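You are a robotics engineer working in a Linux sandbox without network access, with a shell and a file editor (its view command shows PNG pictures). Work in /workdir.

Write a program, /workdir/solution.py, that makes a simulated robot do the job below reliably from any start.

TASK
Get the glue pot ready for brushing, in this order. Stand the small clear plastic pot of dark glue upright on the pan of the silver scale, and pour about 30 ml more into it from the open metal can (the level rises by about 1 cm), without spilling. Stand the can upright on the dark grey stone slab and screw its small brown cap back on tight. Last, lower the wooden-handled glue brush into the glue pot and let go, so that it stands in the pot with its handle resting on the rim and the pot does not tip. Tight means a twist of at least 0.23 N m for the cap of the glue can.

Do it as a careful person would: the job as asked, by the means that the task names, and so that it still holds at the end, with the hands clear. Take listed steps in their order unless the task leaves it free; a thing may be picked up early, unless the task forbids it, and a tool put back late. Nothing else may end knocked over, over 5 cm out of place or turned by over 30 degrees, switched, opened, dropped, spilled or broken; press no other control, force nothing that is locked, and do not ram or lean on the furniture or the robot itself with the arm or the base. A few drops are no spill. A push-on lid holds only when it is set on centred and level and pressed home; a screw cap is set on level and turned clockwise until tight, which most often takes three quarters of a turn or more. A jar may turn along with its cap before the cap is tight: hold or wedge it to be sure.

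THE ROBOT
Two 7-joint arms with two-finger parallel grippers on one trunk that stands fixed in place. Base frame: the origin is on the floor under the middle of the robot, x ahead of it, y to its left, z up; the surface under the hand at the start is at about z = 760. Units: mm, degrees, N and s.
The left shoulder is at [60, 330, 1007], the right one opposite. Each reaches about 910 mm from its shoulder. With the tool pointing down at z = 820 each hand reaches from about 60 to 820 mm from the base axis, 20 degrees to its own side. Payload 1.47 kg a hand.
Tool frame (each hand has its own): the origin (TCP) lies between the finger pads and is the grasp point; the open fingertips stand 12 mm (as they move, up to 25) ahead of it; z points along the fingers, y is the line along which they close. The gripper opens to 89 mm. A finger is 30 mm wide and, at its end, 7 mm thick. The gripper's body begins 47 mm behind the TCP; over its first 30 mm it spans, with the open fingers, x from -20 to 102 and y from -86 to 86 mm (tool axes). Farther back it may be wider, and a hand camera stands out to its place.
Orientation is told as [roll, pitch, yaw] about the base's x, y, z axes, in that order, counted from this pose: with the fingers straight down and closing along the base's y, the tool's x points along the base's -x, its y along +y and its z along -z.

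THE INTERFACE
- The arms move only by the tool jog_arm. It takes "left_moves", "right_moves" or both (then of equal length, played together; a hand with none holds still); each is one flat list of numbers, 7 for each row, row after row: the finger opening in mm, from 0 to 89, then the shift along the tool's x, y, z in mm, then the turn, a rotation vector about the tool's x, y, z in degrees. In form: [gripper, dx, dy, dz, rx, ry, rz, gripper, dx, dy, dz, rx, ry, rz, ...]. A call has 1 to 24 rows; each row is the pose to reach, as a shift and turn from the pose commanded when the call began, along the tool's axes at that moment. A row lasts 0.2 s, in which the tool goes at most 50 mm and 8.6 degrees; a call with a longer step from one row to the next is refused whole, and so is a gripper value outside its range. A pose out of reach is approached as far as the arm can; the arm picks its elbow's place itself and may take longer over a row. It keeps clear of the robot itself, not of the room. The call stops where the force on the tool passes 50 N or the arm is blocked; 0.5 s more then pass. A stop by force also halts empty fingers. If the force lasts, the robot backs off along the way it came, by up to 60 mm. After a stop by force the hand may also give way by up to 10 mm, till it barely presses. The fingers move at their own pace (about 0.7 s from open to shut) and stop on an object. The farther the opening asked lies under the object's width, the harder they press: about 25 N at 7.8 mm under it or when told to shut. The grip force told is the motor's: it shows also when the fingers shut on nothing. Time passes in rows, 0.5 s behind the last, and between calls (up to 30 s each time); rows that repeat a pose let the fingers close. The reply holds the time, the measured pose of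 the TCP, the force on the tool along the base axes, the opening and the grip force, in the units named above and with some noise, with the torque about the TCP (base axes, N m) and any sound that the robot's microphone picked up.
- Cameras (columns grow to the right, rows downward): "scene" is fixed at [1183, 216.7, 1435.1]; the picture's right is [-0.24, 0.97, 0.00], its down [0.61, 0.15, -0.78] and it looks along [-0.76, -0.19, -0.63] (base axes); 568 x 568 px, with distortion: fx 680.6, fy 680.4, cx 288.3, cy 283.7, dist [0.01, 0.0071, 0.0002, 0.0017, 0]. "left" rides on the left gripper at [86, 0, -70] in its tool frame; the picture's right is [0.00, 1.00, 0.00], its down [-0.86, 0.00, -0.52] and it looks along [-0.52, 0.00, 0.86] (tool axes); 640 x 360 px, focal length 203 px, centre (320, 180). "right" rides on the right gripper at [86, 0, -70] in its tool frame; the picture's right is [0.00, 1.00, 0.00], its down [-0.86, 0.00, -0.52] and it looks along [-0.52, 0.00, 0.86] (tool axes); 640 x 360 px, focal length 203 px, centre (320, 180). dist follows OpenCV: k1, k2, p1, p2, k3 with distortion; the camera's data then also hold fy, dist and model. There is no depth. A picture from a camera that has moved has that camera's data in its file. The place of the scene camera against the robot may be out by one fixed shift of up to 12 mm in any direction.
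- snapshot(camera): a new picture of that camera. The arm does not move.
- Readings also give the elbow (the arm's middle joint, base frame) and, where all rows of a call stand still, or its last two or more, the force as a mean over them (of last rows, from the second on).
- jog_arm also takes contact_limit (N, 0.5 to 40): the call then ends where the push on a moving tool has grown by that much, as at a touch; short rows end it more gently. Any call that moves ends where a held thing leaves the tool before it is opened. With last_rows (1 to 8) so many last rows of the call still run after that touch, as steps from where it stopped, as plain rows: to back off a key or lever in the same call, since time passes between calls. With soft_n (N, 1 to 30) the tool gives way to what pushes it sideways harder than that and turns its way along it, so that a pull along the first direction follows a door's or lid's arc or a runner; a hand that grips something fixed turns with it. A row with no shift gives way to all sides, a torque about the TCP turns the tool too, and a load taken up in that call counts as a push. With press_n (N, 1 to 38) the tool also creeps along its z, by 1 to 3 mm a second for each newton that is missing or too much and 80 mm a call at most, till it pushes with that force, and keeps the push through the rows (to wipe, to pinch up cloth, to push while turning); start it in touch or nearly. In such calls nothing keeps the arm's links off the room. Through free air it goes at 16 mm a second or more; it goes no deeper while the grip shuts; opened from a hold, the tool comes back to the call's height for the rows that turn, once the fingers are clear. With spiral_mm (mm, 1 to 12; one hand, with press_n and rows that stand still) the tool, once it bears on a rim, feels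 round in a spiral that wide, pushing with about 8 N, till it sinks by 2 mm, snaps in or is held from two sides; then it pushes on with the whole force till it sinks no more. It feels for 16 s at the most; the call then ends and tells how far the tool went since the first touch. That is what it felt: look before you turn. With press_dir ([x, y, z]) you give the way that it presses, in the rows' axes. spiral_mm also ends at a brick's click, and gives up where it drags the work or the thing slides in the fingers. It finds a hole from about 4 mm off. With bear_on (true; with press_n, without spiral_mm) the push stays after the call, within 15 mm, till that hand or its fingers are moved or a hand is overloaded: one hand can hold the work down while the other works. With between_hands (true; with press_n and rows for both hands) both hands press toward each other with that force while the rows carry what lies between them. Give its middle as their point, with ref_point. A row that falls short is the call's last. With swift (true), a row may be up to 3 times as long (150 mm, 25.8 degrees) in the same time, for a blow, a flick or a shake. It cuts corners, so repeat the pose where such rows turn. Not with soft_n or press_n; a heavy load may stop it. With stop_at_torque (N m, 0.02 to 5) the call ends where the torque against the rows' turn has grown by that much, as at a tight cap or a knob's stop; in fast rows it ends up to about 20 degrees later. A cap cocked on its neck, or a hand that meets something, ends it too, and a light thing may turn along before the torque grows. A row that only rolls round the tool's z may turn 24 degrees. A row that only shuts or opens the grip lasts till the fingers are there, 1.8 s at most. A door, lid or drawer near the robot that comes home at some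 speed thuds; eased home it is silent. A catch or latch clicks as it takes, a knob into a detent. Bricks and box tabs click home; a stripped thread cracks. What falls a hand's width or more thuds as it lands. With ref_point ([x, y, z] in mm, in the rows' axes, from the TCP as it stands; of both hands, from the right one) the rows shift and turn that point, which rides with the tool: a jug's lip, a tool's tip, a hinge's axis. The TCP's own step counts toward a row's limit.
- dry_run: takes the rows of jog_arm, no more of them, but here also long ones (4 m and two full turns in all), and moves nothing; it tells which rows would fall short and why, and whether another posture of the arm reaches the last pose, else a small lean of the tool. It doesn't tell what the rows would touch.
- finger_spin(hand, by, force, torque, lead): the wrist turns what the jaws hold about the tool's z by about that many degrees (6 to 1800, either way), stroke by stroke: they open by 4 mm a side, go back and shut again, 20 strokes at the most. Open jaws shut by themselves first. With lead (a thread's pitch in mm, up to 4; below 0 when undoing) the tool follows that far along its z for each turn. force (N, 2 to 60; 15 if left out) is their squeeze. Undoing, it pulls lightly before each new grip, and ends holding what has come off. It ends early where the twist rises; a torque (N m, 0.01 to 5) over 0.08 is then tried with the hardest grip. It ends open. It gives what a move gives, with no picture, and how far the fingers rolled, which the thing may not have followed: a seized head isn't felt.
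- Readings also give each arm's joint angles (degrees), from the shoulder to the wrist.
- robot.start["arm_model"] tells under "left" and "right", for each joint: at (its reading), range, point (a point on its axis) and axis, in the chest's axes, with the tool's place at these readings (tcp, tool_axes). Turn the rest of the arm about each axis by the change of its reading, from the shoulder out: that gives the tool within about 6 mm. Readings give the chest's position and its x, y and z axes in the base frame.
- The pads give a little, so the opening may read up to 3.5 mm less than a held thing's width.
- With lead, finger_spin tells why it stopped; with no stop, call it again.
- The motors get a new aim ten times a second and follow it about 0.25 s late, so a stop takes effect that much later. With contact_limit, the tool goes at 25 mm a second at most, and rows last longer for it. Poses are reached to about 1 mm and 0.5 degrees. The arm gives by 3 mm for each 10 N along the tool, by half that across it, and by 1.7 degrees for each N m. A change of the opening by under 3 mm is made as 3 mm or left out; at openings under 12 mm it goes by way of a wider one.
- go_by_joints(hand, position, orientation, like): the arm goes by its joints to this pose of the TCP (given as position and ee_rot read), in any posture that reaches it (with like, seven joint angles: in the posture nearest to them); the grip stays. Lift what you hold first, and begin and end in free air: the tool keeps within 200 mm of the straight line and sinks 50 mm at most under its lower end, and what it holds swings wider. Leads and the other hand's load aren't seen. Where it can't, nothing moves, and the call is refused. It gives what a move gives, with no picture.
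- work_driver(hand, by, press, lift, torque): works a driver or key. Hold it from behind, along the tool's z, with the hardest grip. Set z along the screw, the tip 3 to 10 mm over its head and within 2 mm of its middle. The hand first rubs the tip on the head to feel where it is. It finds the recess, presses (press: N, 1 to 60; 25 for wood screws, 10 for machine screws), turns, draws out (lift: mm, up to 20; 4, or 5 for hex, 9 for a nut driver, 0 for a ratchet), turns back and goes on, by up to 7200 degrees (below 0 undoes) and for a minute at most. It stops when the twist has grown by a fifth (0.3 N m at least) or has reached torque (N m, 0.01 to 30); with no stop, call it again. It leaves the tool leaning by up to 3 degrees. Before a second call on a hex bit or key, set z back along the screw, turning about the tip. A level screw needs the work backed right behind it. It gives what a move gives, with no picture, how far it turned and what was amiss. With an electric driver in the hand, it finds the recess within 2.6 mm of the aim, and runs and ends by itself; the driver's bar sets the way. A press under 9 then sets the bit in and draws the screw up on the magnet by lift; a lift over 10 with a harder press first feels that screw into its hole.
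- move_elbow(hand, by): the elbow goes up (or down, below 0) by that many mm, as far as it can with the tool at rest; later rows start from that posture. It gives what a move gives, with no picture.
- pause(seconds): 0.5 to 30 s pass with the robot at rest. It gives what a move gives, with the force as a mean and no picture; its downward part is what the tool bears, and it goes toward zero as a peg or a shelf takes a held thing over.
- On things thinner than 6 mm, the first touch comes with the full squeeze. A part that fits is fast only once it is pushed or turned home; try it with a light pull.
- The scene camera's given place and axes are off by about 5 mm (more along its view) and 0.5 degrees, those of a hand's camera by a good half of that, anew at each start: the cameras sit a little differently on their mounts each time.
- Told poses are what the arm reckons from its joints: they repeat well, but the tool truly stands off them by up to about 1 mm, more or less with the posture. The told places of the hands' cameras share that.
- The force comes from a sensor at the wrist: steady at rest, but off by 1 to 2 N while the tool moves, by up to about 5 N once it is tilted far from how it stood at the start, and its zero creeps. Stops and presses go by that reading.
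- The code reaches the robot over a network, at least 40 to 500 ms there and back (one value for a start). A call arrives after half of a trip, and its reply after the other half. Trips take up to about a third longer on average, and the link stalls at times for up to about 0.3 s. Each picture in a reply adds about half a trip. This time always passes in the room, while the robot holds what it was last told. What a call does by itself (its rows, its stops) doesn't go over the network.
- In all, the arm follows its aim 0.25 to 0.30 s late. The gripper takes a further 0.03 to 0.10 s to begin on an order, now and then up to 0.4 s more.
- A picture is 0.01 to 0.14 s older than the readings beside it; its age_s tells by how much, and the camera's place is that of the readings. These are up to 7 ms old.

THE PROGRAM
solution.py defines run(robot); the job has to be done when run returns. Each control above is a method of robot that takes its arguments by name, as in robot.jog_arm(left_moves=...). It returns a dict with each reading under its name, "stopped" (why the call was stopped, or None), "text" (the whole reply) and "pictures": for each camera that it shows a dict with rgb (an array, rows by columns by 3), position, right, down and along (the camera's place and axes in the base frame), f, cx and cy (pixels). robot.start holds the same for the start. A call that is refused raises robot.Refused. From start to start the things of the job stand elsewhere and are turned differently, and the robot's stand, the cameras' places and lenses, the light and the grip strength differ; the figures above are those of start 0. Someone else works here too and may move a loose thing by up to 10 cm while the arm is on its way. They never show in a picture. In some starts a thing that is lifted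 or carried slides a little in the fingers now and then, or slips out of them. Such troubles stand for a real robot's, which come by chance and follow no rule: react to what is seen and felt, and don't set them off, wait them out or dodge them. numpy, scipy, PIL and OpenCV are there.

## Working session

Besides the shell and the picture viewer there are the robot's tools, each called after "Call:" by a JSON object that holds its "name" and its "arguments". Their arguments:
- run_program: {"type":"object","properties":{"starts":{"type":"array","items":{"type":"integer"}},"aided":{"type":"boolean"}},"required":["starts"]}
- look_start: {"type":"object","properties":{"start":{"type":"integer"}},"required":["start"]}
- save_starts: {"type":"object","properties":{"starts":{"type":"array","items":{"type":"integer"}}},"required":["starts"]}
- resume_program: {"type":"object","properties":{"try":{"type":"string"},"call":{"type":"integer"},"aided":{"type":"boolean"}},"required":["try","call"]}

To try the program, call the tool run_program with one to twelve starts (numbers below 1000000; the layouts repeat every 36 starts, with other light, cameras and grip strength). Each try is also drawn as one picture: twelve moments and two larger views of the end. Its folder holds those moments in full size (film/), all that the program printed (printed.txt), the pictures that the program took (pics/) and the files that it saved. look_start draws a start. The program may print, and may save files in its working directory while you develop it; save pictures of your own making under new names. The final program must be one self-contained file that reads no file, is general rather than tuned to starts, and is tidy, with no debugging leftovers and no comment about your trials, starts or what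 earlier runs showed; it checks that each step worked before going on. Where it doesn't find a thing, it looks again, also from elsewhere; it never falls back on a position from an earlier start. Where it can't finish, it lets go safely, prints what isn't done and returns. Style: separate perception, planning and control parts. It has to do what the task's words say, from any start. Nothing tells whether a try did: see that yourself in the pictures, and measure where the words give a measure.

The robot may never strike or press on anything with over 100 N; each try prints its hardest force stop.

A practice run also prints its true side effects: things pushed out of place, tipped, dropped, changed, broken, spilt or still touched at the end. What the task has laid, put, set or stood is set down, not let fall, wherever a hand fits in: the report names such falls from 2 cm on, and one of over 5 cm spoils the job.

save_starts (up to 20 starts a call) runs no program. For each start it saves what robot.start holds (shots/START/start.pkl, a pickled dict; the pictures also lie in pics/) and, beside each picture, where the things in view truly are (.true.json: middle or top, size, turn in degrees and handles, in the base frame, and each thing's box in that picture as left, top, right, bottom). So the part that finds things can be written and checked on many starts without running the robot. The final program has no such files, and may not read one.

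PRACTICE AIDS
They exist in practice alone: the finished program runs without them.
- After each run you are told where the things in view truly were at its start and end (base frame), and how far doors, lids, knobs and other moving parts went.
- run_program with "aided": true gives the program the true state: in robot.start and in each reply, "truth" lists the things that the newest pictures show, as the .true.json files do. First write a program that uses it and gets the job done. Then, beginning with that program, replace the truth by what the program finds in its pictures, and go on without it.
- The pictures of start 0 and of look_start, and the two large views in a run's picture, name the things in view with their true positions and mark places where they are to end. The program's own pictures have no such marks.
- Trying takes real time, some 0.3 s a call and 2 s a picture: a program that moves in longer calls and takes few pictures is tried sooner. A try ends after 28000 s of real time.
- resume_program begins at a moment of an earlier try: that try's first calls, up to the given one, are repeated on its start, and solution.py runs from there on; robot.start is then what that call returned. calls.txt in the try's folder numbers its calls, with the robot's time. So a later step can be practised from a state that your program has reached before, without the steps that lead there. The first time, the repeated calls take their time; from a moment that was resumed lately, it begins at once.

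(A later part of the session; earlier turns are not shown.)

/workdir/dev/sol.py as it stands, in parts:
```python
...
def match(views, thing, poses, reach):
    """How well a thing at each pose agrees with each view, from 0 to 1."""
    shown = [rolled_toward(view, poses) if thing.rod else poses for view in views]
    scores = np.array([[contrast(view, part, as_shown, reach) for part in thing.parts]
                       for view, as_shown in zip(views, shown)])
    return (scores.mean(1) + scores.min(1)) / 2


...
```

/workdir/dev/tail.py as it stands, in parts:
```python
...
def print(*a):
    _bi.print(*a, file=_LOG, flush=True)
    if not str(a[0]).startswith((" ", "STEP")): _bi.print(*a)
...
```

```bash
cd /workdir; cat > dev/events.sh <<'E'
# events.sh PREFIX : setbacks and the like
for r in /workdir/runs/$1*; do echo "== $(basename $r)"; grep -B${2:-1} "^Setback\|^While\|HOLLOW True\|^Traceback" $r/log.txt | grep -v "^--" | sed 's/ Tz [^ ]*//; s/q\[[^]]*\]//; s/; the commanded.*//' | cut -c1-175 | head -${3:-14}; grep "WEIGHT\|POUR" $r/log.txt | sed 's/np.float64//; s/\(\.[0-9]\)[0-9]*/\1/g; s/ POUR//; s/ brink [0-9.]*$//' | tr -s ' ' | tr '\n' ' '; echo; done
E
sh dev/events.sh 019; grep -B12 "can is nowhere" runs/019_start10/log.txt | grep "can at" | cut -c1-150; grep "cap at" runs/019_start1[01]/log.txt | grep -v "n1 L" | cut -c1-170
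```

```text
== 019_start10
  121 t175 jog l [570.2 -21.5 835.2]  F[-0.2  0.1 -0.3] gap 0.0/17.2  stopped in row 9 (left hand): the held thing left the tool
Setback: the cap has left the fingers.
  138 t200 go_ r [ 390.4 -370.5 1139.8]  F[0.4 0.1 0.1] gap 88.9/0.0   
Setback: the can is nowhere to be seen.
  218 t331 jog r [ 674.8   -6.1 1050.9]  F[-0.5 -0.4  0.1] gap 88.9/0.0   
While clearing the hands: the right hand didn't get there: it fell short.
 WEIGHT 3.8 az 13.9  ((88.5), 4, 0)  ((92.0), 4, 1)  ((95.2), 4, 12)  ((95.5), 4, 10)  ((95.5), 4, 8) 
== 019_start11
  123 t170 jog l [551.5 222.6 836.5]  F[ 1.2 -0.1 -1.1] gap 2.2/3.2  stopped in row 21 (left hand): the held thing left the tool
Setback: the cap has left the fingers.
   v139 n1 L760 p441 side cap at [555.9 244.1 767.5] err [-8.1  1.1  0.5] true tilt 180 yaw 124.0 az 4 score 0.43
   HOLLOW True
   v172 n1 L760 p441 side cap at [406.5  77.3 767.5] err [-7.5 -4.7  0.5] true tilt 180 yaw 95.0 az 15 score 0.44
   HOLLOW True
  220 t321 jog r [414.3  72.1 835.3]  F[-0.9 -0.1  1.7] gap 0.0/20.2  stopped in row 1 (right hand): the held thing left the tool
Setback: the cap has left the fingers.
   v236 n1 L760 p441 side cap at [488.6  51.6 767.5] err [ 6.6 -7.4  0.5] true tilt 180 yaw -160.0 az -52 score 0.47
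   HOLLOW True
  330 t495 jog l [580.4 122.9 932.2]  F[ 1.2 -0.5 -0.1] gap 0.0/22.5  stopped in row 5 (left hand): the held thing left the tool
Setback: the cap has left the fingers.
 WEIGHT 3.6 az 12.6  ((88.5), 4, 0)  ((92.0), 4, 2)  ((95.0), 6, 13)  ((95.7), 4, 12)  ((94.6), 2, 4) 
== 019_start8
 WEIGHT 4.1 az 12.4  ((88.5), 4, 0)  ((92.0), 4, 2)  ((95.0), 6, 15)  ((95.1), 4, 10)  ((94.4), 2, 3) 
== 019_start9
   v50 HELD can at [ 522.5 -195.8  852.9] err [ 7.5 -1.8 -4.1] true tilt 0 yaw -96.0 moved [-6.9 -0.1 64.8] pivot [ 0.  -3.5  0. ] score 0.62
Setback: the can has moved in the fingers.
 WEIGHT 3.9 az 17.4  ((88.5), 4, 0)  ((92.0), 4, 0)  ((95.5), 4, -10)  ((101.4), 4, 19)  ((100.3), 5, 21) 
   v132 n4 L790 p39480 can at [826.6 -53.3 873. ] err [ 33.6 -63.3   0. ] true tilt 0 yaw 0.0 az 0 score 0.27
   v136 n6 L790 p39480 can at [826.5 -53.3 873. ] err [ 33.5 -63.3   0. ] true tilt 0 yaw 0.0 az 0 score 0.27
runs/019_start10/log.txt:   v102 n2 L760 p24889 cap at [ 530.1 -179.1  767.5] err [0.1 0.9 0.5] true tilt 0 yaw 90.0 az 0 score 0.77
runs/019_start10/log.txt:   v148 n2 L760 p24891 cap at [569.3 -56.3 767.5] err [-0.7 -0.3  0.5] true tilt 0 yaw 56.0 az 0 score 0.73
runs/019_start11/log.txt:   v104 n2 L760 p24890 cap at [ 531.5 -181.6  767.5] err [ 1.5 -1.6  0.5] true tilt 0 yaw 90.0 az 0 score 0.78
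runs/019_start11/log.txt:   v134 n2 L760 p24888 cap at [568.4 240.9 767.5] err [ 4.4 -2.1  0.5] true tilt 180 yaw 124.0 az 0 score 0.70
runs/019_start11/log.txt:   v167 n2 L760 p24887 cap at [415.1  81.3 767.5] err [ 1.1 -0.7  0.5] true tilt 180 yaw 95.0 az 0 score 0.68
runs/019_start11/log.txt:   v200 n2 L760 p24889 cap at [430.1  59.8 767.5] err [  0.1  -4.2 -11.5] true tilt 90 yaw -117.0 az 0 score 0.38
runs/019_start11/log.txt:   v200 n4 L760 p24889 cap at [427.8  74.  767.5] err [ -2.2  10.  -11.5] true tilt 90 yaw -117.0 az 0 score 0.51
runs/019_start11/log.txt:   v231 n2 L760 p24890 cap at [484.3  55.8 767.5] err [ 2.3 -3.2  0.5] true tilt 180 yaw -160.0 az 0 score 0.64
runs/019_start11/log.txt:   v268 n2 L760 p24888 cap at [446.1  76.6 767.5] err [  0.1  -3.4 -10.5] true tilt 90 yaw -137.0 az 0 score 0.42
runs/019_start11/log.txt:   v268 n4 L760 p24888 cap at [448.   88.1 767.5] err [  2.    8.1 -10.5] true tilt 90 yaw -137.0 az 0 score 0.61
runs/019_start11/log.txt:   v301 n2 L760 p24890 cap at [503.4   6.7 767.5] err [ 0.4 -2.3  0.5] true tilt 0 yaw -149.0 az 0 score 0.77
runs/019_start11/log.txt:   v347 n2 L760 p24887 cap at [453.6 138.3 767.5] err [ 1.6 -0.7  0.5] true tilt 0 yaw -105.0 az 0 score 0.81
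```

View /workdir/runs/019_start9/film.png

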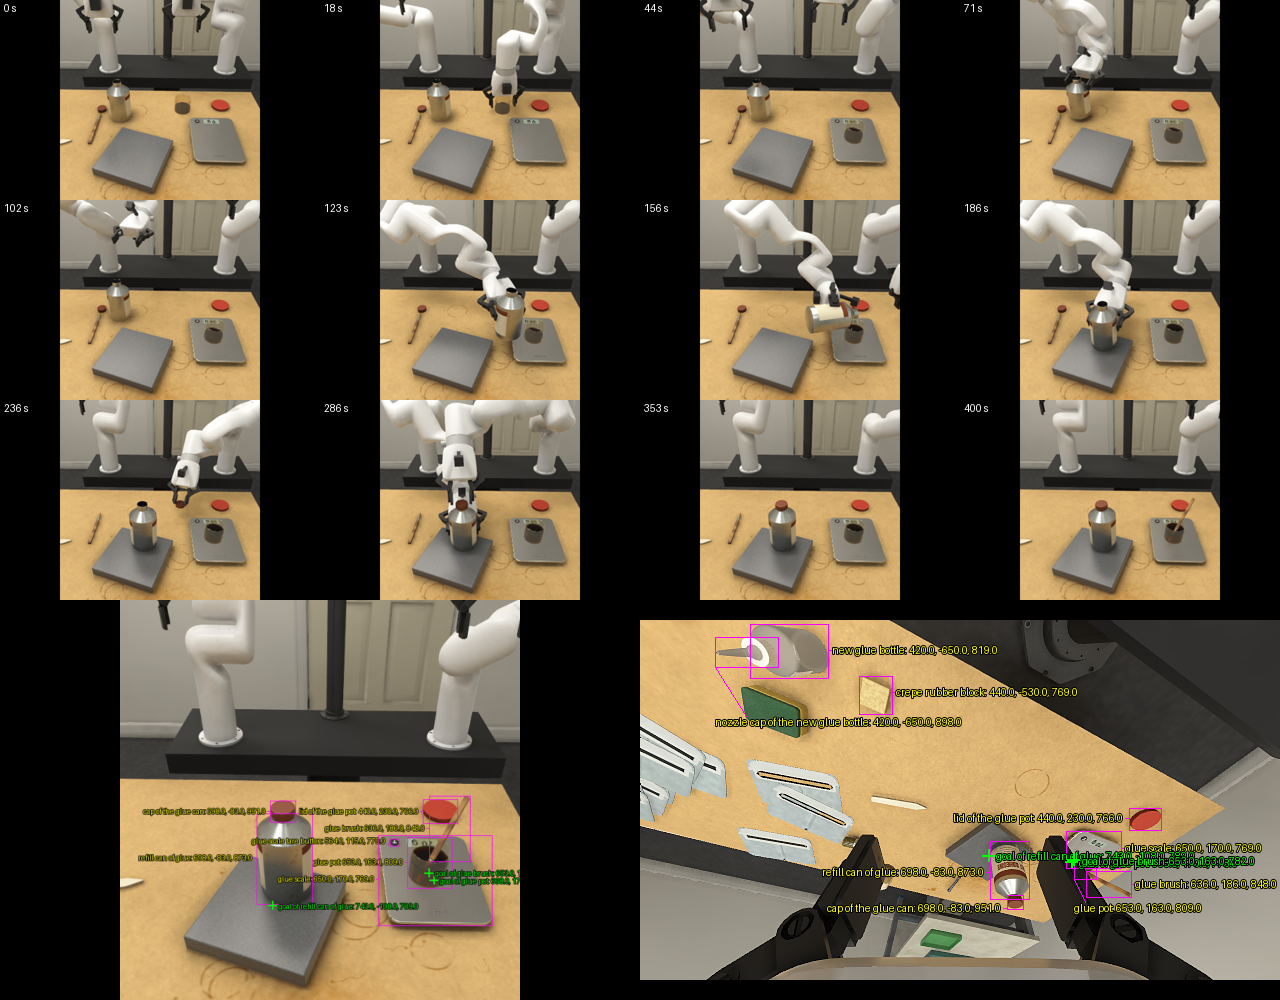

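```bash
cd /workdir && python - <<'E'
import re,glob
for f in sorted(glob.glob('runs/01[5-8]*/printed.txt')+glob.glob('runs/019*/log.txt')):
    out=[];hold={}
    for l in open(f):
        m=re.match(r'\s+(\d+) t(\d+) (\w+) ([lr]) .* gap ([\d.]+)/([\d.]+)',l)
        if not m: continue
        n,t,c,h,g,F=m.groups(); g=float(g);F=float(F)
        left='left the tool' in l
        if F>10 and not hold.get(h) and g>5: hold[h]=1; out.append(f'|{h}{g:.0f}@{t}:')
        if hold.get(h):
            if left: out.append(f'OUT@{t}'); hold[h]=0
            elif F<0.5 and abs(g-hold.get(h+'g',g))>1.5: hold[h]=0
            else: out.append('.' if F>19 else f'({F:.0f}@{t})')
        hold[h+'g']=g
    s=''.join(out); s=re.sub(r'(\|l37@\d+:\.\.){3,}',' STROKES',s)
    print(f.split('/')[1],s)
E
```

```text
015_start0 |l68@22:.....|l86@61:..............(0@98)(1@99)|l84@130:..................|l86@240:.......|l37@292:....|r86@312:.....|r84@378:. STROKES|l36@417:..|l36@425:..|r12@475:.......|r12@530:..OUT@534|r12@569:.......|r12@624:.......
016_start1 |l68@24:...|l68@62:.....|l84@107:.....................|l37@229:....|r86@254:.....|l37@270:..|l37@279:..|l36@288:..|l36@297:..|l37@307:..|l37@314:..|r12@364:........
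016_start15 |l68@18:.....|l84@54:.....................|l37@152:...OUT@157
017_start2 |l67@16:.....|l86@48:...OUT@53|l85@90:...(19@95)(19@100)...(19@116)(18@122)(19@125)(18@129)(19@132)(18@135)(19@137)(18@138)(19@140)..(19@157)(19@159)|l37@184:....|r84@203:...... STROKES|l36@242:..|l37@249:..|l37@254:..|r12@292:...OUT@296|r12@325:.........
017_start3 |l68@17:.....|l86@48:.....................|l37@164:....|r84@185:....... STROKES|r12@280:...........|r12@334:........
017_start4 |l68@17:.....|l86@50:...|l84@79:....................|l37@177:....|r84@198:......|l37@216:..|l36@224:..|l36@231:.. STROKES|r12@293:........
017_start5 |l68@17:.....|l85@50:.....................|l37@141:....|r85@160:....... STROKES|r12@255:..OUT@257|r12@292:........
017_start6 |l68@19:.....|l85@56:....................|l37@155:.(12@156).OUT@160|l36@188:....|r84@208:.............|l36@289:....|r84@310:.............|l36@391:....|r84@411:.............|l36@492:....|r84@512:.............|l37@590:.......|l37@629:....|r84@649:.............|l36@729:....|r84@748:.............|l36@828:...OUT@832|l37@861:....|r85@880:.............|l37@960:....|r84@978:.............|l37@1058:....|r84@1077:.............|l36@1156:....|r84@1176:.............
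017_start7 |l66@23:.....|l84@59:.......................|l37@174:...OUT@181|l37@211:....|r86@232:.............|l36@315:....|r86@335:.............|l36@421:....|r86@441:.............|l37@530:....|r86@551:.............|l36@638:....|r86@659:.............|l37@746:....|r86@766:.............|l36@853:....|r86@873:.............|l36@959:....|r86@979:.............|l36@1064:....|r86@1083:.............|l37@1173:....|r86@1192:.............|l37@1278:....|r85@1297:.............|l37@1378:....|r86@1397:.............
018_start6 |l37@212:.(0@213)....|r37@278:......|l37@343:....|r85@365:.......|l36@388:.. STROKES|r12@466:........
019_start10 |l68@18:.....|r85@50:....(19@71).(18@74)(19@80)(19@83)(19@87)..(19@97)(18@99)(19@100).(19@103)(19@113)..|l37@171:..(15@173)OUT@175|l37@236:....|r85@257:....... STROKES|l36@315:..|r12@387:........
019_start11 |l68@18:.....|r86@59:....................|l37@163:...OUT@170|l36@215:......|l36@264:......|r37@318:..(0@320)OUT@321|l37@364:......|l37@427:......|l36@474:....|r86@493:.OUT@495|l36@549:....|r86@568:......|l36@584:.. STROKES|r12@667:........
019_start8 |l68@16:.....|r86@55:....................|l37@165:....|r86@188:......|l37@204:..|l37@211:..|l36@218:..|l36@225:..|l37@232:..|l37@237:..|r12@273:........
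019_start9 |l68@20:......|r85@68:...|r84@113:....................|l36@230:....|r85@250:....... STROKES|l36@303:..|l36@312:..|l37@317:..|r12@368:........
```

```bash
cd /workdir; wc -l src/*.py; cat src/p0_head.py; cat src/p1_perception.py
```

```text
  118 src/p0_head.py
  378 src/p1_perception.py
  452 src/p2_planning.py
  572 src/p3_control.py
 1520 total
"""Gets the glue pot ready for brushing.

The pot goes on the scale and is topped up from the can, by the scale's display. The can goes on
the slab and is capped. The brush is stood in the pot. Units: mm, degrees, N, g and s.
"""
import contextlib
import itertools
import warnings
from collections import namedtuple
from dataclasses import dataclass
from functools import partial

import cv2
import numpy as np
from scipy.ndimage import map_coordinates
from scipy.spatial.transform import Rotation

# ======================================================================================
# Sizes and geometry
# ======================================================================================

TABLE = 760.0
POT_RADIUS, POT_HEIGHT = 34.0, 62.0
CAN_RADIUS, CAN_HEIGHT, NECK_RADIUS = 43.0, 166.0, 16.0
CAP_RADIUS, CAP_HEIGHT, CAP_SEAT = 18.5, 15.0, 154.0  # its seat is over the can's foot
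BRUSH_LENGTH, BRUSH_RADIUS = 170.0, 5.5
BRUSH_TIP = np.array([-31.0, 0.0, BRUSH_RADIUS])  # from under the ferrule, x toward the handle
SLAB_HALF, SLAB_TOP = (100.0, 100.0), TABLE + 30
SCALE_HALF, PAN_HALF, PAN_TOP = (110.0, 85.0), (70.0, 70.0), TABLE + 18
PAN_MIDDLE, DISPLAY_MIDDLE, TARE_BUTTON = (18, 0, 18), (-86, 0, 18.5), (-86, -55, 0)

UP = np.array([0.0, 0.0, 1.0])
FINGERS_DOWN = np.diag([-1.0, 1.0, -1.0])
CAMERA_IN_TOOL = np.array([86.0, 0.0, -70.0])

Pose = namedtuple("Pose", "place axes")
"""A place (..., 3) and a rotation matrix (..., 3, 3); leading dimensions list alternatives."""


def vector(*parts):
    return np.stack(np.broadcast_arrays(*parts), -1).astype(float)


def heading(azimuth):
    return vector(np.cos(np.radians(azimuth)), np.sin(np.radians(azimuth)), 0)


def azimuth_of(direction):
    return np.degrees(np.arctan2(direction[..., 1], direction[..., 0]))


def turn(axis, degrees):
    rotvec = np.asarray(axis, float) * np.radians(degrees)[..., None]
    return Rotation.from_rotvec(rotvec.reshape(-1, 3)).as_matrix().reshape(rotvec.shape + (3,))


def turn_between(axes, other):
    """The rotation vector, along the first axes, that turns them into the others."""
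    return Rotation.from_matrix(inverse(axes) @ other).as_rotvec(degrees=True)


def inverse(axes):
    return np.swapaxes(axes, -1, -2)


def rotate(axes, direction):
    return (axes @ np.asarray(direction, float)[..., None])[..., 0]


def point_of(pose, local):
    return pose.place + rotate(pose.axes, local)


def upright(place, azimuth):
    return Pose(place, turn(UP, azimuth))


def shifted(pose, by):
    return Pose(pose.place + by, pose.axes)


def tool_axes(azimuth, tilt, roll=0.0):
    """Fingers tilted from straight down toward an azimuth; at roll 0 the camera is on top."""
    return turn(UP, azimuth) @ turn([0, -1, 0], tilt) @ FINGERS_DOWN @ turn(UP, roll + 180.0)


def carrying(thing, in_tool):
    """The tool pose that brings a held thing, which sits at in_tool, to the pose thing."""
    axes = thing.axes @ inverse(in_tool.axes)
    return Pose(thing.place - rotate(axes, in_tool.place), axes)


def seen_from(tool, thing):
    return Pose(rotate(inverse(tool.axes), thing.place - tool.place),
                inverse(tool.axes) @ thing.axes)


def composed(tool, in_tool):
    return Pose(point_of(tool, in_tool.place), tool.axes @ in_tool.axes)


def at_height(place, height):
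    return vector(place[..., 0], place[..., 1], height)


def spacing(a, b):
    """Level distance between two places."""
    return np.linalg.norm((a - b)[..., :2], axis=-1)


def grid(*ranges):
    return np.stack(np.meshgrid(*ranges, indexing="ij"), -1).reshape(-1, len(ranges))


def ramp(value, zero, one):
    return np.clip((value - zero) / (one - zero), 0, 1)


# ======================================================================================
# Perception
# ======================================================================================

Part = namedtuple("Part", "cue points normals low high depth")
"""A convex upright prism of one colour cue; depth is how far in from its outline that holds."""
Sighting = namedtuple("Sighting", "pose score")


@dataclass(eq=False)
class Thing:
    """How a thing looks and how it is searched for. Its origin is the middle of its foot."""

    name: str
    parts: list
    step: float
    turns: tuple = (0,)
    least: float = 0.4  # the lowest score that counts as seen
    rod: bool = False


def disc(cue, radius, low, high, middle=(0, 0)):
    normals = heading(np.arange(0, 360, 15.0))[:, :2]
    return Part(cue, radius * normals + middle, normals, low, high, 0.45 * radius)


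def block(cue, half, low, high, middle=(0, 0)):
    points, normals = [], []
    for axis, side in itertools.product((0, 1), (-1, 1)):
        count = 8 if half[1 - axis] >= 0.7 * half[axis] else 2
        for along in np.linspace(-0.8, 0.8, count + 2)[1:-1] * (1.0 if count == 2 else 1.25):
            points.append(np.roll([side, along], axis) * half + middle)
            normals.append(np.roll([side, 0], axis))
    return Part(cue, np.array(points), np.array(normals), low, high, min(0.8 * min(half), 16))


def rod_end(at, outward):
    normals = np.tile([outward, 0.0], (3, 1))
    return Part("wood", vector(at, [-2, 0, 2]), normals, BRUSH_RADIUS, BRUSH_RADIUS, 12)


POT = Thing("glue pot", [disc("glue", 32, 2, 23)], 6)
CAN = Thing("can", [disc("black", 15, CAN_HEIGHT, CAN_HEIGHT)], 4)
HELD_CAN = Thing("can", [disc("dark", 15, CAN_HEIGHT, CAN_HEIGHT)], 4)
CAP = Thing("cap", [disc("brown", CAP_RADIUS, 0, CAP_HEIGHT)], 5)
CAP_ON_SIDE = Thing("cap", [block("brown", (CAP_HEIGHT / 2, CAP_RADIUS), 20, 20)], 4, tuple(range(-90, 90, 10)))
CAPPED_CAN = Thing("capped can", [disc("brown", CAP_RADIUS, CAP_SEAT, CAP_SEAT + CAP_HEIGHT)], 5)
SLAB = Thing("slab", [block("stone", (99, 99), 22, 27)], 12, tuple(range(0, 90, 9)), 0.35)
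SCALE = Thing("scale", [block("silver", SCALE_HALF, 15, 18)], 12, tuple(range(0, 180, 9)), 0.35)
BUTTON = Thing("tare button", [disc("dark", 11, 19, 19)], 3)
BRUSH = Thing("brush", [block("grey", (12, 4.5), BRUSH_RADIUS, BRUSH_RADIUS),
                        block("wood", (63.5, 6), BRUSH_RADIUS, BRUSH_RADIUS, (75.5, 0))],
              4, tuple(range(0, 360, 4)), 0.25, rod=True)
HANDLE = Thing("brush handle", [block("wood", (42, 6), BRUSH_RADIUS, BRUSH_RADIUS, (97, 0))],
               4, rod=True)
HELD_BRUSH = Thing("brush", [rod_end(139, 1), rod_end(12, -1), rod_end(-30, -1)], 4, least=0.1, rod=True)


class View:
    """A picture with its camera, and maps of colour cues taken relative to the table top."""

    def __init__(self, picture, tool, gap, mount):
        self.picture, self.tool, self.gap = picture, tool, gap
        self.place = point_of(tool, mount)
        self.axes = np.array([picture["right"], picture["down"], picture["along"]], float)
        self.rgb = picture["rgb"].astype(np.float32) + 2
        self.cues = self._cues()
        hidden = self._own_hand()
        for cue in self.cues.values():
            cue[hidden] = np.nan

    def _cues(self):
        red, green, blue = np.moveaxis(self.rgb, -1, 0)
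        tan = (red > 1.08 * green) & (red < 1.7 * green) & (green > 1.2 * blue) & (green > 60)
        table = np.median(self.rgb[tan], 0) if tan.sum() > 500 else np.float32([225, 175, 105])
        red, light, blue = np.moveaxis(np.log(self.rgb / table), -1, 0)
        cool = blue - red
        redness = red - light + 0.33 * cool  # nil for the table, for grey and for any blend of them
        grey, not_scarlet = ramp(cool, 0.15, 0.45), ramp(redness, 0.46, 0.38)
        return {
            "glue": ramp(light, -0.25, -0.85) * ramp(cool, 0.55, 0.35) * not_scarlet,
            "black": ramp(light, -0.9, -1.7) * ramp(redness, 0.25, 0.15),
            "brown": ramp(redness, 0.025, 0.12) * not_scarlet,
            "stone": grey * ramp(light, 0.05, -0.15),
            "silver": grey * ramp(light, -0.65, -0.3),
            "grey": grey,
            "dark": ramp(np.exp(light), 0.8, 0.05),
            "wood": ramp(3 * redness - light, 0.0, 0.8) * (1 - grey),
        }

    def _own_hand(self):
        """Mask of the pixels that the camera's own gripper may cover."""
        mask = np.zeros(self.rgb.shape[:2], np.uint8)
        mask[332:] = 1
        half, share = self.gap / 2, self.gap / 89
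        tip = 25 - 12 * share ** 3
        finger = grid([-16, 16], [half, half + 9], [tip - 44, tip])
        link = np.vstack([grid([-19, 19], [half + 2, half + 21], [tip - 42]),
                          grid([-19, 19], [0.6 * half, 54 + 34 * share], [-58])])
        for corners, side in itertools.product((finger, link), (-1, 1)):
            outline = self.project(point_of(self.tool, corners * [1, side, 1]))
            cv2.fillConvexPoly(mask, cv2.convexHull(np.int32(np.round(outline))), 1)
        return cv2.dilate(mask, np.ones((3, 3), np.uint8)) > 0

    def project(self, points):
        picture = self.picture
        x, y, depth = np.moveaxis((points - self.place) @ self.axes.T, -1, 0)
        x, y = (np.where(depth > 5, part / np.maximum(depth, 5), 5.0) for part in (x, y))
        return picture["f"] * vector(x, y) + [picture["cx"] - 0.5, picture["cy"] - 0.5]

    def sample(self, image, points):
        """Values of an image of this view at points in space; NaN outside it."""
        column, row = np.moveaxis(self.project(points), -1, 0)
        return map_coordinates(image, [row, column], order=1, cval=np.nan)

    def pixel_size(self, place):
        return np.linalg.norm(place - self.place) / self.picture["f"]


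def refine(score_of, start, span, rounds):
    """Climbs a score on shrinking grids; score_of takes rows of parameters and the grid's scale."""
    best = np.array(start, float)
    steps = grid(*[np.linspace(-1, 1, 7) if width else [0.0] for width in span])
    for scale in 0.55 ** np.arange(rounds):
        trials = best + steps * span * scale
        scores = score_of(trials, scale)
        best = trials[scores >= scores.max() - 1e-3].mean(0)
    return best


def camera_offset(views):
    """How far a hand's camera sits from its told place, in tool axes, by its open fingers."""
    def edge_contrast(view, offsets):
        half, light = view.gap / 2, np.log(view.rgb.mean(-1))
        edges = [((-15, half, -21), (-15, half, 7), (-1, -1, 0)),
                 ((-11, half, 11.5), (10, half, 11.5), (0, -1, 1)),
                 ((15, half + 2.5, 11), (15, half + 6, 11), (1, 0, 1)),
                 ((15, half + 7, -3), (15, half + 7, 7), (1, 1, 0)),
                 ((15, half + 8, -21), (15, half + 8, -9), (1, 1, 0))]
        total = 0.0
        for (start, end, outward), side in itertools.product(edges, (-1, 1)):
            points = np.linspace(start, end, 8) + np.multiply.outer([-1, -0.4, 0.4, 1], outward)[:, None]
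            values = view.sample(light, point_of(view.tool, points * [1, side, 1])
                                 - (offsets @ view.tool.axes.T)[:, None, None])
            total += np.clip(values[:, 2:].mean(1) - values[:, :2].mean(1), -1, 2).mean(1)
        return total

    def score_of(offsets, _=None):
        return sum(edge_contrast(view, offsets) for view in views)

    coarse = grid(*[np.arange(-7, 7.1, 1.4)] * 3)
    return refine(score_of, coarse[score_of(coarse).argmax()], [1.5] * 3, 4)


def contrast(view, part, poses, reach):
    """For each pose: how much stronger the part's cue is inside its outline than outside."""
    eye = rotate(inverse(poses.axes), view.place - poses.place)
    facing = ((eye[:, None, :2] - part.points) * part.normals).sum(-1) > 0
    reach = min(max(reach, 2.2 * view.pixel_size(poses.place.mean(0))), part.depth)
    rings = part.points + reach * np.multiply.outer([-1, -0.4, 0.4, 1], part.normals)
    local = vector(rings[..., 0], rings[..., 1], np.where(facing, part.low, part.high)[:, None])
    points = poses.place[:, None, None] + local @ inverse(poses.axes)[:, None]
    values = view.sample(view.cues[part.cue], points)
    step = values[:, :2].mean(1) - values[:, 2:].mean(1)
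    return np.nansum(step, 1) / np.maximum((~np.isnan(step)).sum(1), 0.6 * len(part.points))


def rolled_toward(view, poses):
    """Poses of a round rod, rolled about its length until its top faces the camera."""
    middle, along = point_of(poses, BRUSH_RADIUS * UP), poses.axes[..., 0]
    side = np.cross(view.place - middle, along)
    side /= np.linalg.norm(side, axis=-1, keepdims=True)
    top = np.cross(along, side)
    return Pose(middle - BRUSH_RADIUS * top, np.stack([along, side, top], -1))


def match(views, thing, poses, reach):
    """How well a thing at each pose agrees with each view, from 0 to 1."""
    shown = [rolled_toward(view, poses) if thing.rod else poses for view in views]
    scores = np.array([[contrast(view, part, as_shown, reach) for part in thing.parts]
                       for view, as_shown in zip(views, shown)])
    return (scores.mean(1) + scores.min(1)) / 2


def judged(views, thing, pose):
    """A pose with its score, by the two views that agree with it best."""
    scores = match(views, thing, Pose(pose.place[None], pose.axes[None]), 1.6 * thing.step)[:, 0]
    return Sighting(pose, np.sort(scores)[-2:].mean())


def find_standing(views, thing, places):
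    """The best sighting of a thing that stands at about one of these places."""
    first = thing.parts[0]
    reaches = np.abs((first.points * first.normals).sum(1))
    probes = heading(np.arange(0, 360, 45.0)) * [[[0.6 * reaches.min()]], [[1.5 * reaches.max()]]]
    probes = places[:, None, None] + first.high * UP + probes
    values = np.sort(np.nan_to_num([view.sample(view.cues[first.cue], probes) for view in views]))
    promise = values[:, :, 0].mean(-1) - (values[:, :, 1].mean(-1) + values[:, :, 1, -2]) / 2
    likely = places[np.argsort(-np.maximum(promise, 0).sum(0))[:120]]
    trials = np.array([(*place, yaw) for place in likely for yaw in thing.turns])

    def score_of(rows, scale):
        return match(views, thing, upright(rows[:, :3], rows[:, 3]), 1.6 * thing.step * scale).mean(0)

    span = [thing.step, thing.step, 0, np.ptp(thing.turns[:2])]
    best = refine(score_of, trials[score_of(trials, 1).argmax()], span, 6)
    return judged(views, thing, upright(best[:3], best[3]))


def find_near(views, thing, place, within):
    offsets = np.arange(-within, within + 1, thing.step)
    return find_standing(views, thing, place + grid(offsets, offsets, [0]))


def shows_hollow(view, cap):
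    """Whether a cap, seen from straight above, is much darker within its rim than on it."""
    rings = np.multiply.outer([12, 17], heading(np.arange(0, 360, 10.0)))
    within, rim = np.nanmean(view.sample(np.log(view.rgb[..., 0]), cap + CAP_HEIGHT * UP + rings), 1)
    return within < rim - 0.17


def facing_display(views, scale):
    """Of a scale's two possible poses, the one that has the tare button in its place."""
    poses = [scale, Pose(scale.place, scale.axes @ turn(UP, 180))]
    scores = [find_near(views, BUTTON, point_of(pose, TARE_BUTTON), 9).score for pose in poses]
    return poses[int(np.argmax(scores))]


Freedom = namedtuple("Freedom", "point bounds")
"""Bounds on how far a point of a held thing shifts along x, y and z, and how it turns about y."""


def find_held(view, thing, grasped, freedom):
    """Where a thing sits in the tool now, given how it was grasped."""
    def in_tool(rows):
        axes = turn([0, 1, 0], rows[..., 3]) @ grasped.axes
        point = point_of(grasped, freedom.point) + rows[..., :3]
        return Pose(point - rotate(axes, freedom.point), axes)

    def score_of(rows, scale):
        scores = match([view], thing, composed(view.tool, in_tool(rows)), 1.6 * thing.step * scale)[0]
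        return scores - 0.002 * np.abs(rows[:, 3])

    trials = grid(*(np.arange(low, high + 1, 4.0) for low, high in freedom.bounds))
    span = [min(high - low, 4) for low, high in freedom.bounds]
    best = refine(score_of, trials[score_of(trials, 1).argmax()], span, 6)
    return Sighting(in_tool(best), score_of(best[None], 1)[0])


def find_leaning(views, pot, toward):
    """The best sighting of the brush as it leans in the pot, more or less toward an azimuth."""
    azimuths = toward + np.arange(-75, 76, 2.5)
    azimuth, lean, inset = grid(azimuths, np.arange(31, 48, 2.0), [18, 22, 26, 30]).T
    axes = turn(UP, azimuth) @ turn([0, 1, 0], lean - 90)
    tips = pot.place + 6 * UP - inset[:, None] * heading(azimuth)
    poses = Pose(tips - rotate(axes, BRUSH_TIP), axes)
    scores = match(views, HANDLE, poses, 1.6 * HANDLE.step).max(0)
    best = scores.argmax()
    return Sighting(Pose(poses.place[best], poses.axes[best]), scores[best])


FONT = """
..+####+... ....+++.... ..++###+... ..++###+... .....+##+.. .########+.
.+######+.. ..+####.... .+#######+. .+#######.. ....+###+.. .###++#+#+.
.###..+##.. .+#####.... .###..+##+. +##+..+##+. ...++###+.. .##+.......
+##+...##+. .++.+##.... +##+...###. ++++...##+. ...++###+.. .##+.......
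+##....##+. ....+##.... .......##+. .......##+. ..+#+++#+.. .##+.++....
+##....##+. ....+##.... ......+##+. ......+#+.. .+#++++#+.. +#######+..
+##....###. ....+##.... .....+##+.. ...+####... .+#+..+#+.. +########+.
+##....###. ....+##.... ....+###... ...++###+.. +++...+#+.. +##+...###.
+##....##+. ....+##.... ...+##+.... ......+##+. +++..+##+.. .......+##.
+##....##+. ....+##.... ..+##+..... .......+##. ##########+ .......+##+
+##+...##+. ....+##.... .+##+...... +#+....+##. +#########+ .++....+##.
.###..+##.. ....+##+... +###+.++++. +##+..+##+. ......##+.. +##+..+##+.
.+######+.. .+########+ +#########. .+#######+. ......##+.. .########..
..+####+... .+########+ +#########. ..+####+... ......##+.. ..+####+...

...+####... ##########. ..+++##++.. ..+#####+.. ...........
..#######.. +#########. .+#######+. .+#######+. ...........
.+##+.+##+. ......+##+. .+##...###. .##+..+###. ...........
.##+...++.. ......+##.. .##+...+##. +##+...+##. ..+++++.+++
+##........ .....+##+.. .##+...+##. +##+...+##. .+#####+##+
+##+++++... .....##+... ..##+.+##+. +##+...+##+ .###..+###+
+########.. ....+##.... ..+#####+.. +###+.+###+ +##+...+##+
+###..+##+. ....##+.... ..##++###+. .+########+ +##+...+##+
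+##+...+##. ...+##+.... .##+...+##. ..+###++##+ +##....+##+
+##....+##. ...###..... .##+...+##+ .......+##. +##....+##+
+##+...+##. ..+###..... .##+...+##+ .+++...+##. +##+...+##+
.###..+##+. ..+##+..... .###...+##. .###++###+. .###+.+###+
.+#######.. ..+##...... .+###++##+. .+######+.. .+########+
..+####++.. ..###...... ..+#####+.. ..++##++... ..+##+..##+
........... ........... ........... ........... .......+##+
........... ........... ........... ........... .##+...+##.
........... ........... ........... ........... .+###+###+.
........... ........... ........... ........... ..+####++..
"""


def glyph_images():
    """The display's signs 0 to 9 and g, at two pixels a millimetre."""
    images = []
    for rows in FONT.strip().split("\n\n"):
        for glyph in zip(*(row.split() for row in rows.splitlines())):
            ink = np.float32([[".+#".index(mark) / 2 for mark in row] for row in glyph])
            ink = np.pad(ink, ((1, 19 - len(ink)), (0, 0)))
            images.append(cv2.GaussianBlur(cv2.resize(ink, None, fx=2, fy=2), (0, 0), 0.7))
    return images


def read_display(view, scale):
    """The grams that the scale shows, or None where they can't be read."""
    across, down = np.meshgrid(np.arange(-52, 52, 0.5), np.arange(-30, 30, 0.5))
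    points = point_of(scale, DISPLAY_MIDDLE + vector(-down, -across, 0))
    image = np.nan_to_num(view.sample(view.rgb[..., 1], points))
    paper = cv2.morphologyEx(cv2.GaussianBlur(image, (0, 0), 1), cv2.MORPH_CLOSE, np.ones((15, 15)))
    ink = np.clip(1 - image / (paper + 1), 0, 1).astype(np.float32)
    fits = np.array([cv2.dilate(cv2.matchTemplate(ink, glyph, cv2.TM_CCOEFF_NORMED), np.ones((3, 3)))
                     for glyph in glyph_images()])
    digit, unit = fits[:10].max(0), fits[10]
    total = unit[:, 78:] + digit[:, 44:-34] + digit[:, 22:-56]
    row, column = np.unravel_index(total.argmax(), total.shape)
    cells = fits[:10, row][:, [column, column + 22, column + 44]]
    inked = [ink[row + 2:row + 30, left + 2:left + 20].mean() for left in (column, column + 44)]
    if inked[0] < 0.25 * inked[1]:
        cells = cells[:, 1:]
    if cells.max(0).min() < 0.7:
        return None
    return int("".join(str(figure) for figure in cells.argmax(0)))


Obstacle = namedtuple("Obstacle", "top half radius")
"""An upright box with rounded corners, from the floor to the pose of its top."""


def rests_within(place, pose, half, margin=0.0):
    local = rotate(inverse(pose.axes), place - pose.place)
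    return np.all(np.abs(local[..., :2]) <= np.array(half) - margin, axis=-1)


class Bench(dict):
    """The pose at which each thing was last seen."""

    PLATFORMS = {SCALE: (SCALE_HALF, PAN_TOP), SLAB: (SLAB_HALF, SLAB_TOP)}
    BULK = [  # top of its middle, half sides, radius of its corners
        (POT, (0, 0, POT_HEIGHT), (0, 0), POT_RADIUS),
        (CAN, (0, 0, 135), (0, 0), CAN_RADIUS),
        (CAN, (0, 0, CAP_SEAT + CAP_HEIGHT), (0, 0), NECK_RADIUS),
        (SCALE, (0, 0, PAN_TOP - TABLE), SCALE_HALF, 0),
        (SLAB, (0, 0, SLAB_TOP - TABLE), SLAB_HALF, 0),
        (BRUSH, (BRUSH_TIP[0] + BRUSH_LENGTH / 2, 0, 11), (BRUSH_LENGTH / 2 - 8, 0), 4),
    ]

    @property
    def pan(self):
        return Pose(point_of(self[SCALE], PAN_MIDDLE), self[SCALE].axes)

    @property
    def pot_on_pan(self):
        return rests_within(self[POT].place, self.pan, PAN_HALF, POT_RADIUS)

    @property
    def can_on_slab(self):
        return rests_within(self[CAN].place, self[SLAB], SLAB_HALF, CAN_RADIUS - 4)

    def search(self, views, thing):
        """The best sighting of a thing on the table or, if it is a loose one, on scale or slab."""
        places = grid(np.arange(290, 960, thing.step), np.arange(-470, 470, thing.step), [TABLE])
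        if thing not in self.PLATFORMS:
            for platform, (half, top) in self.PLATFORMS.items():
                places[rests_within(places, self[platform], half), 2] = top
        if thing in (CAP, BRUSH):
            places = places[spacing(places, self[POT].place) > POT_RADIUS + 15]
        pose, score = find_standing(views, thing, places)
        return Sighting(facing_display(views, pose) if thing is SCALE else pose, score)

    def obstacles(self, *without):
        return [Obstacle(Pose(point_of(self[thing], top), self[thing].axes), half, radius)
                for thing, top, half, radius in self.BULK if thing in self and thing not in without]
```

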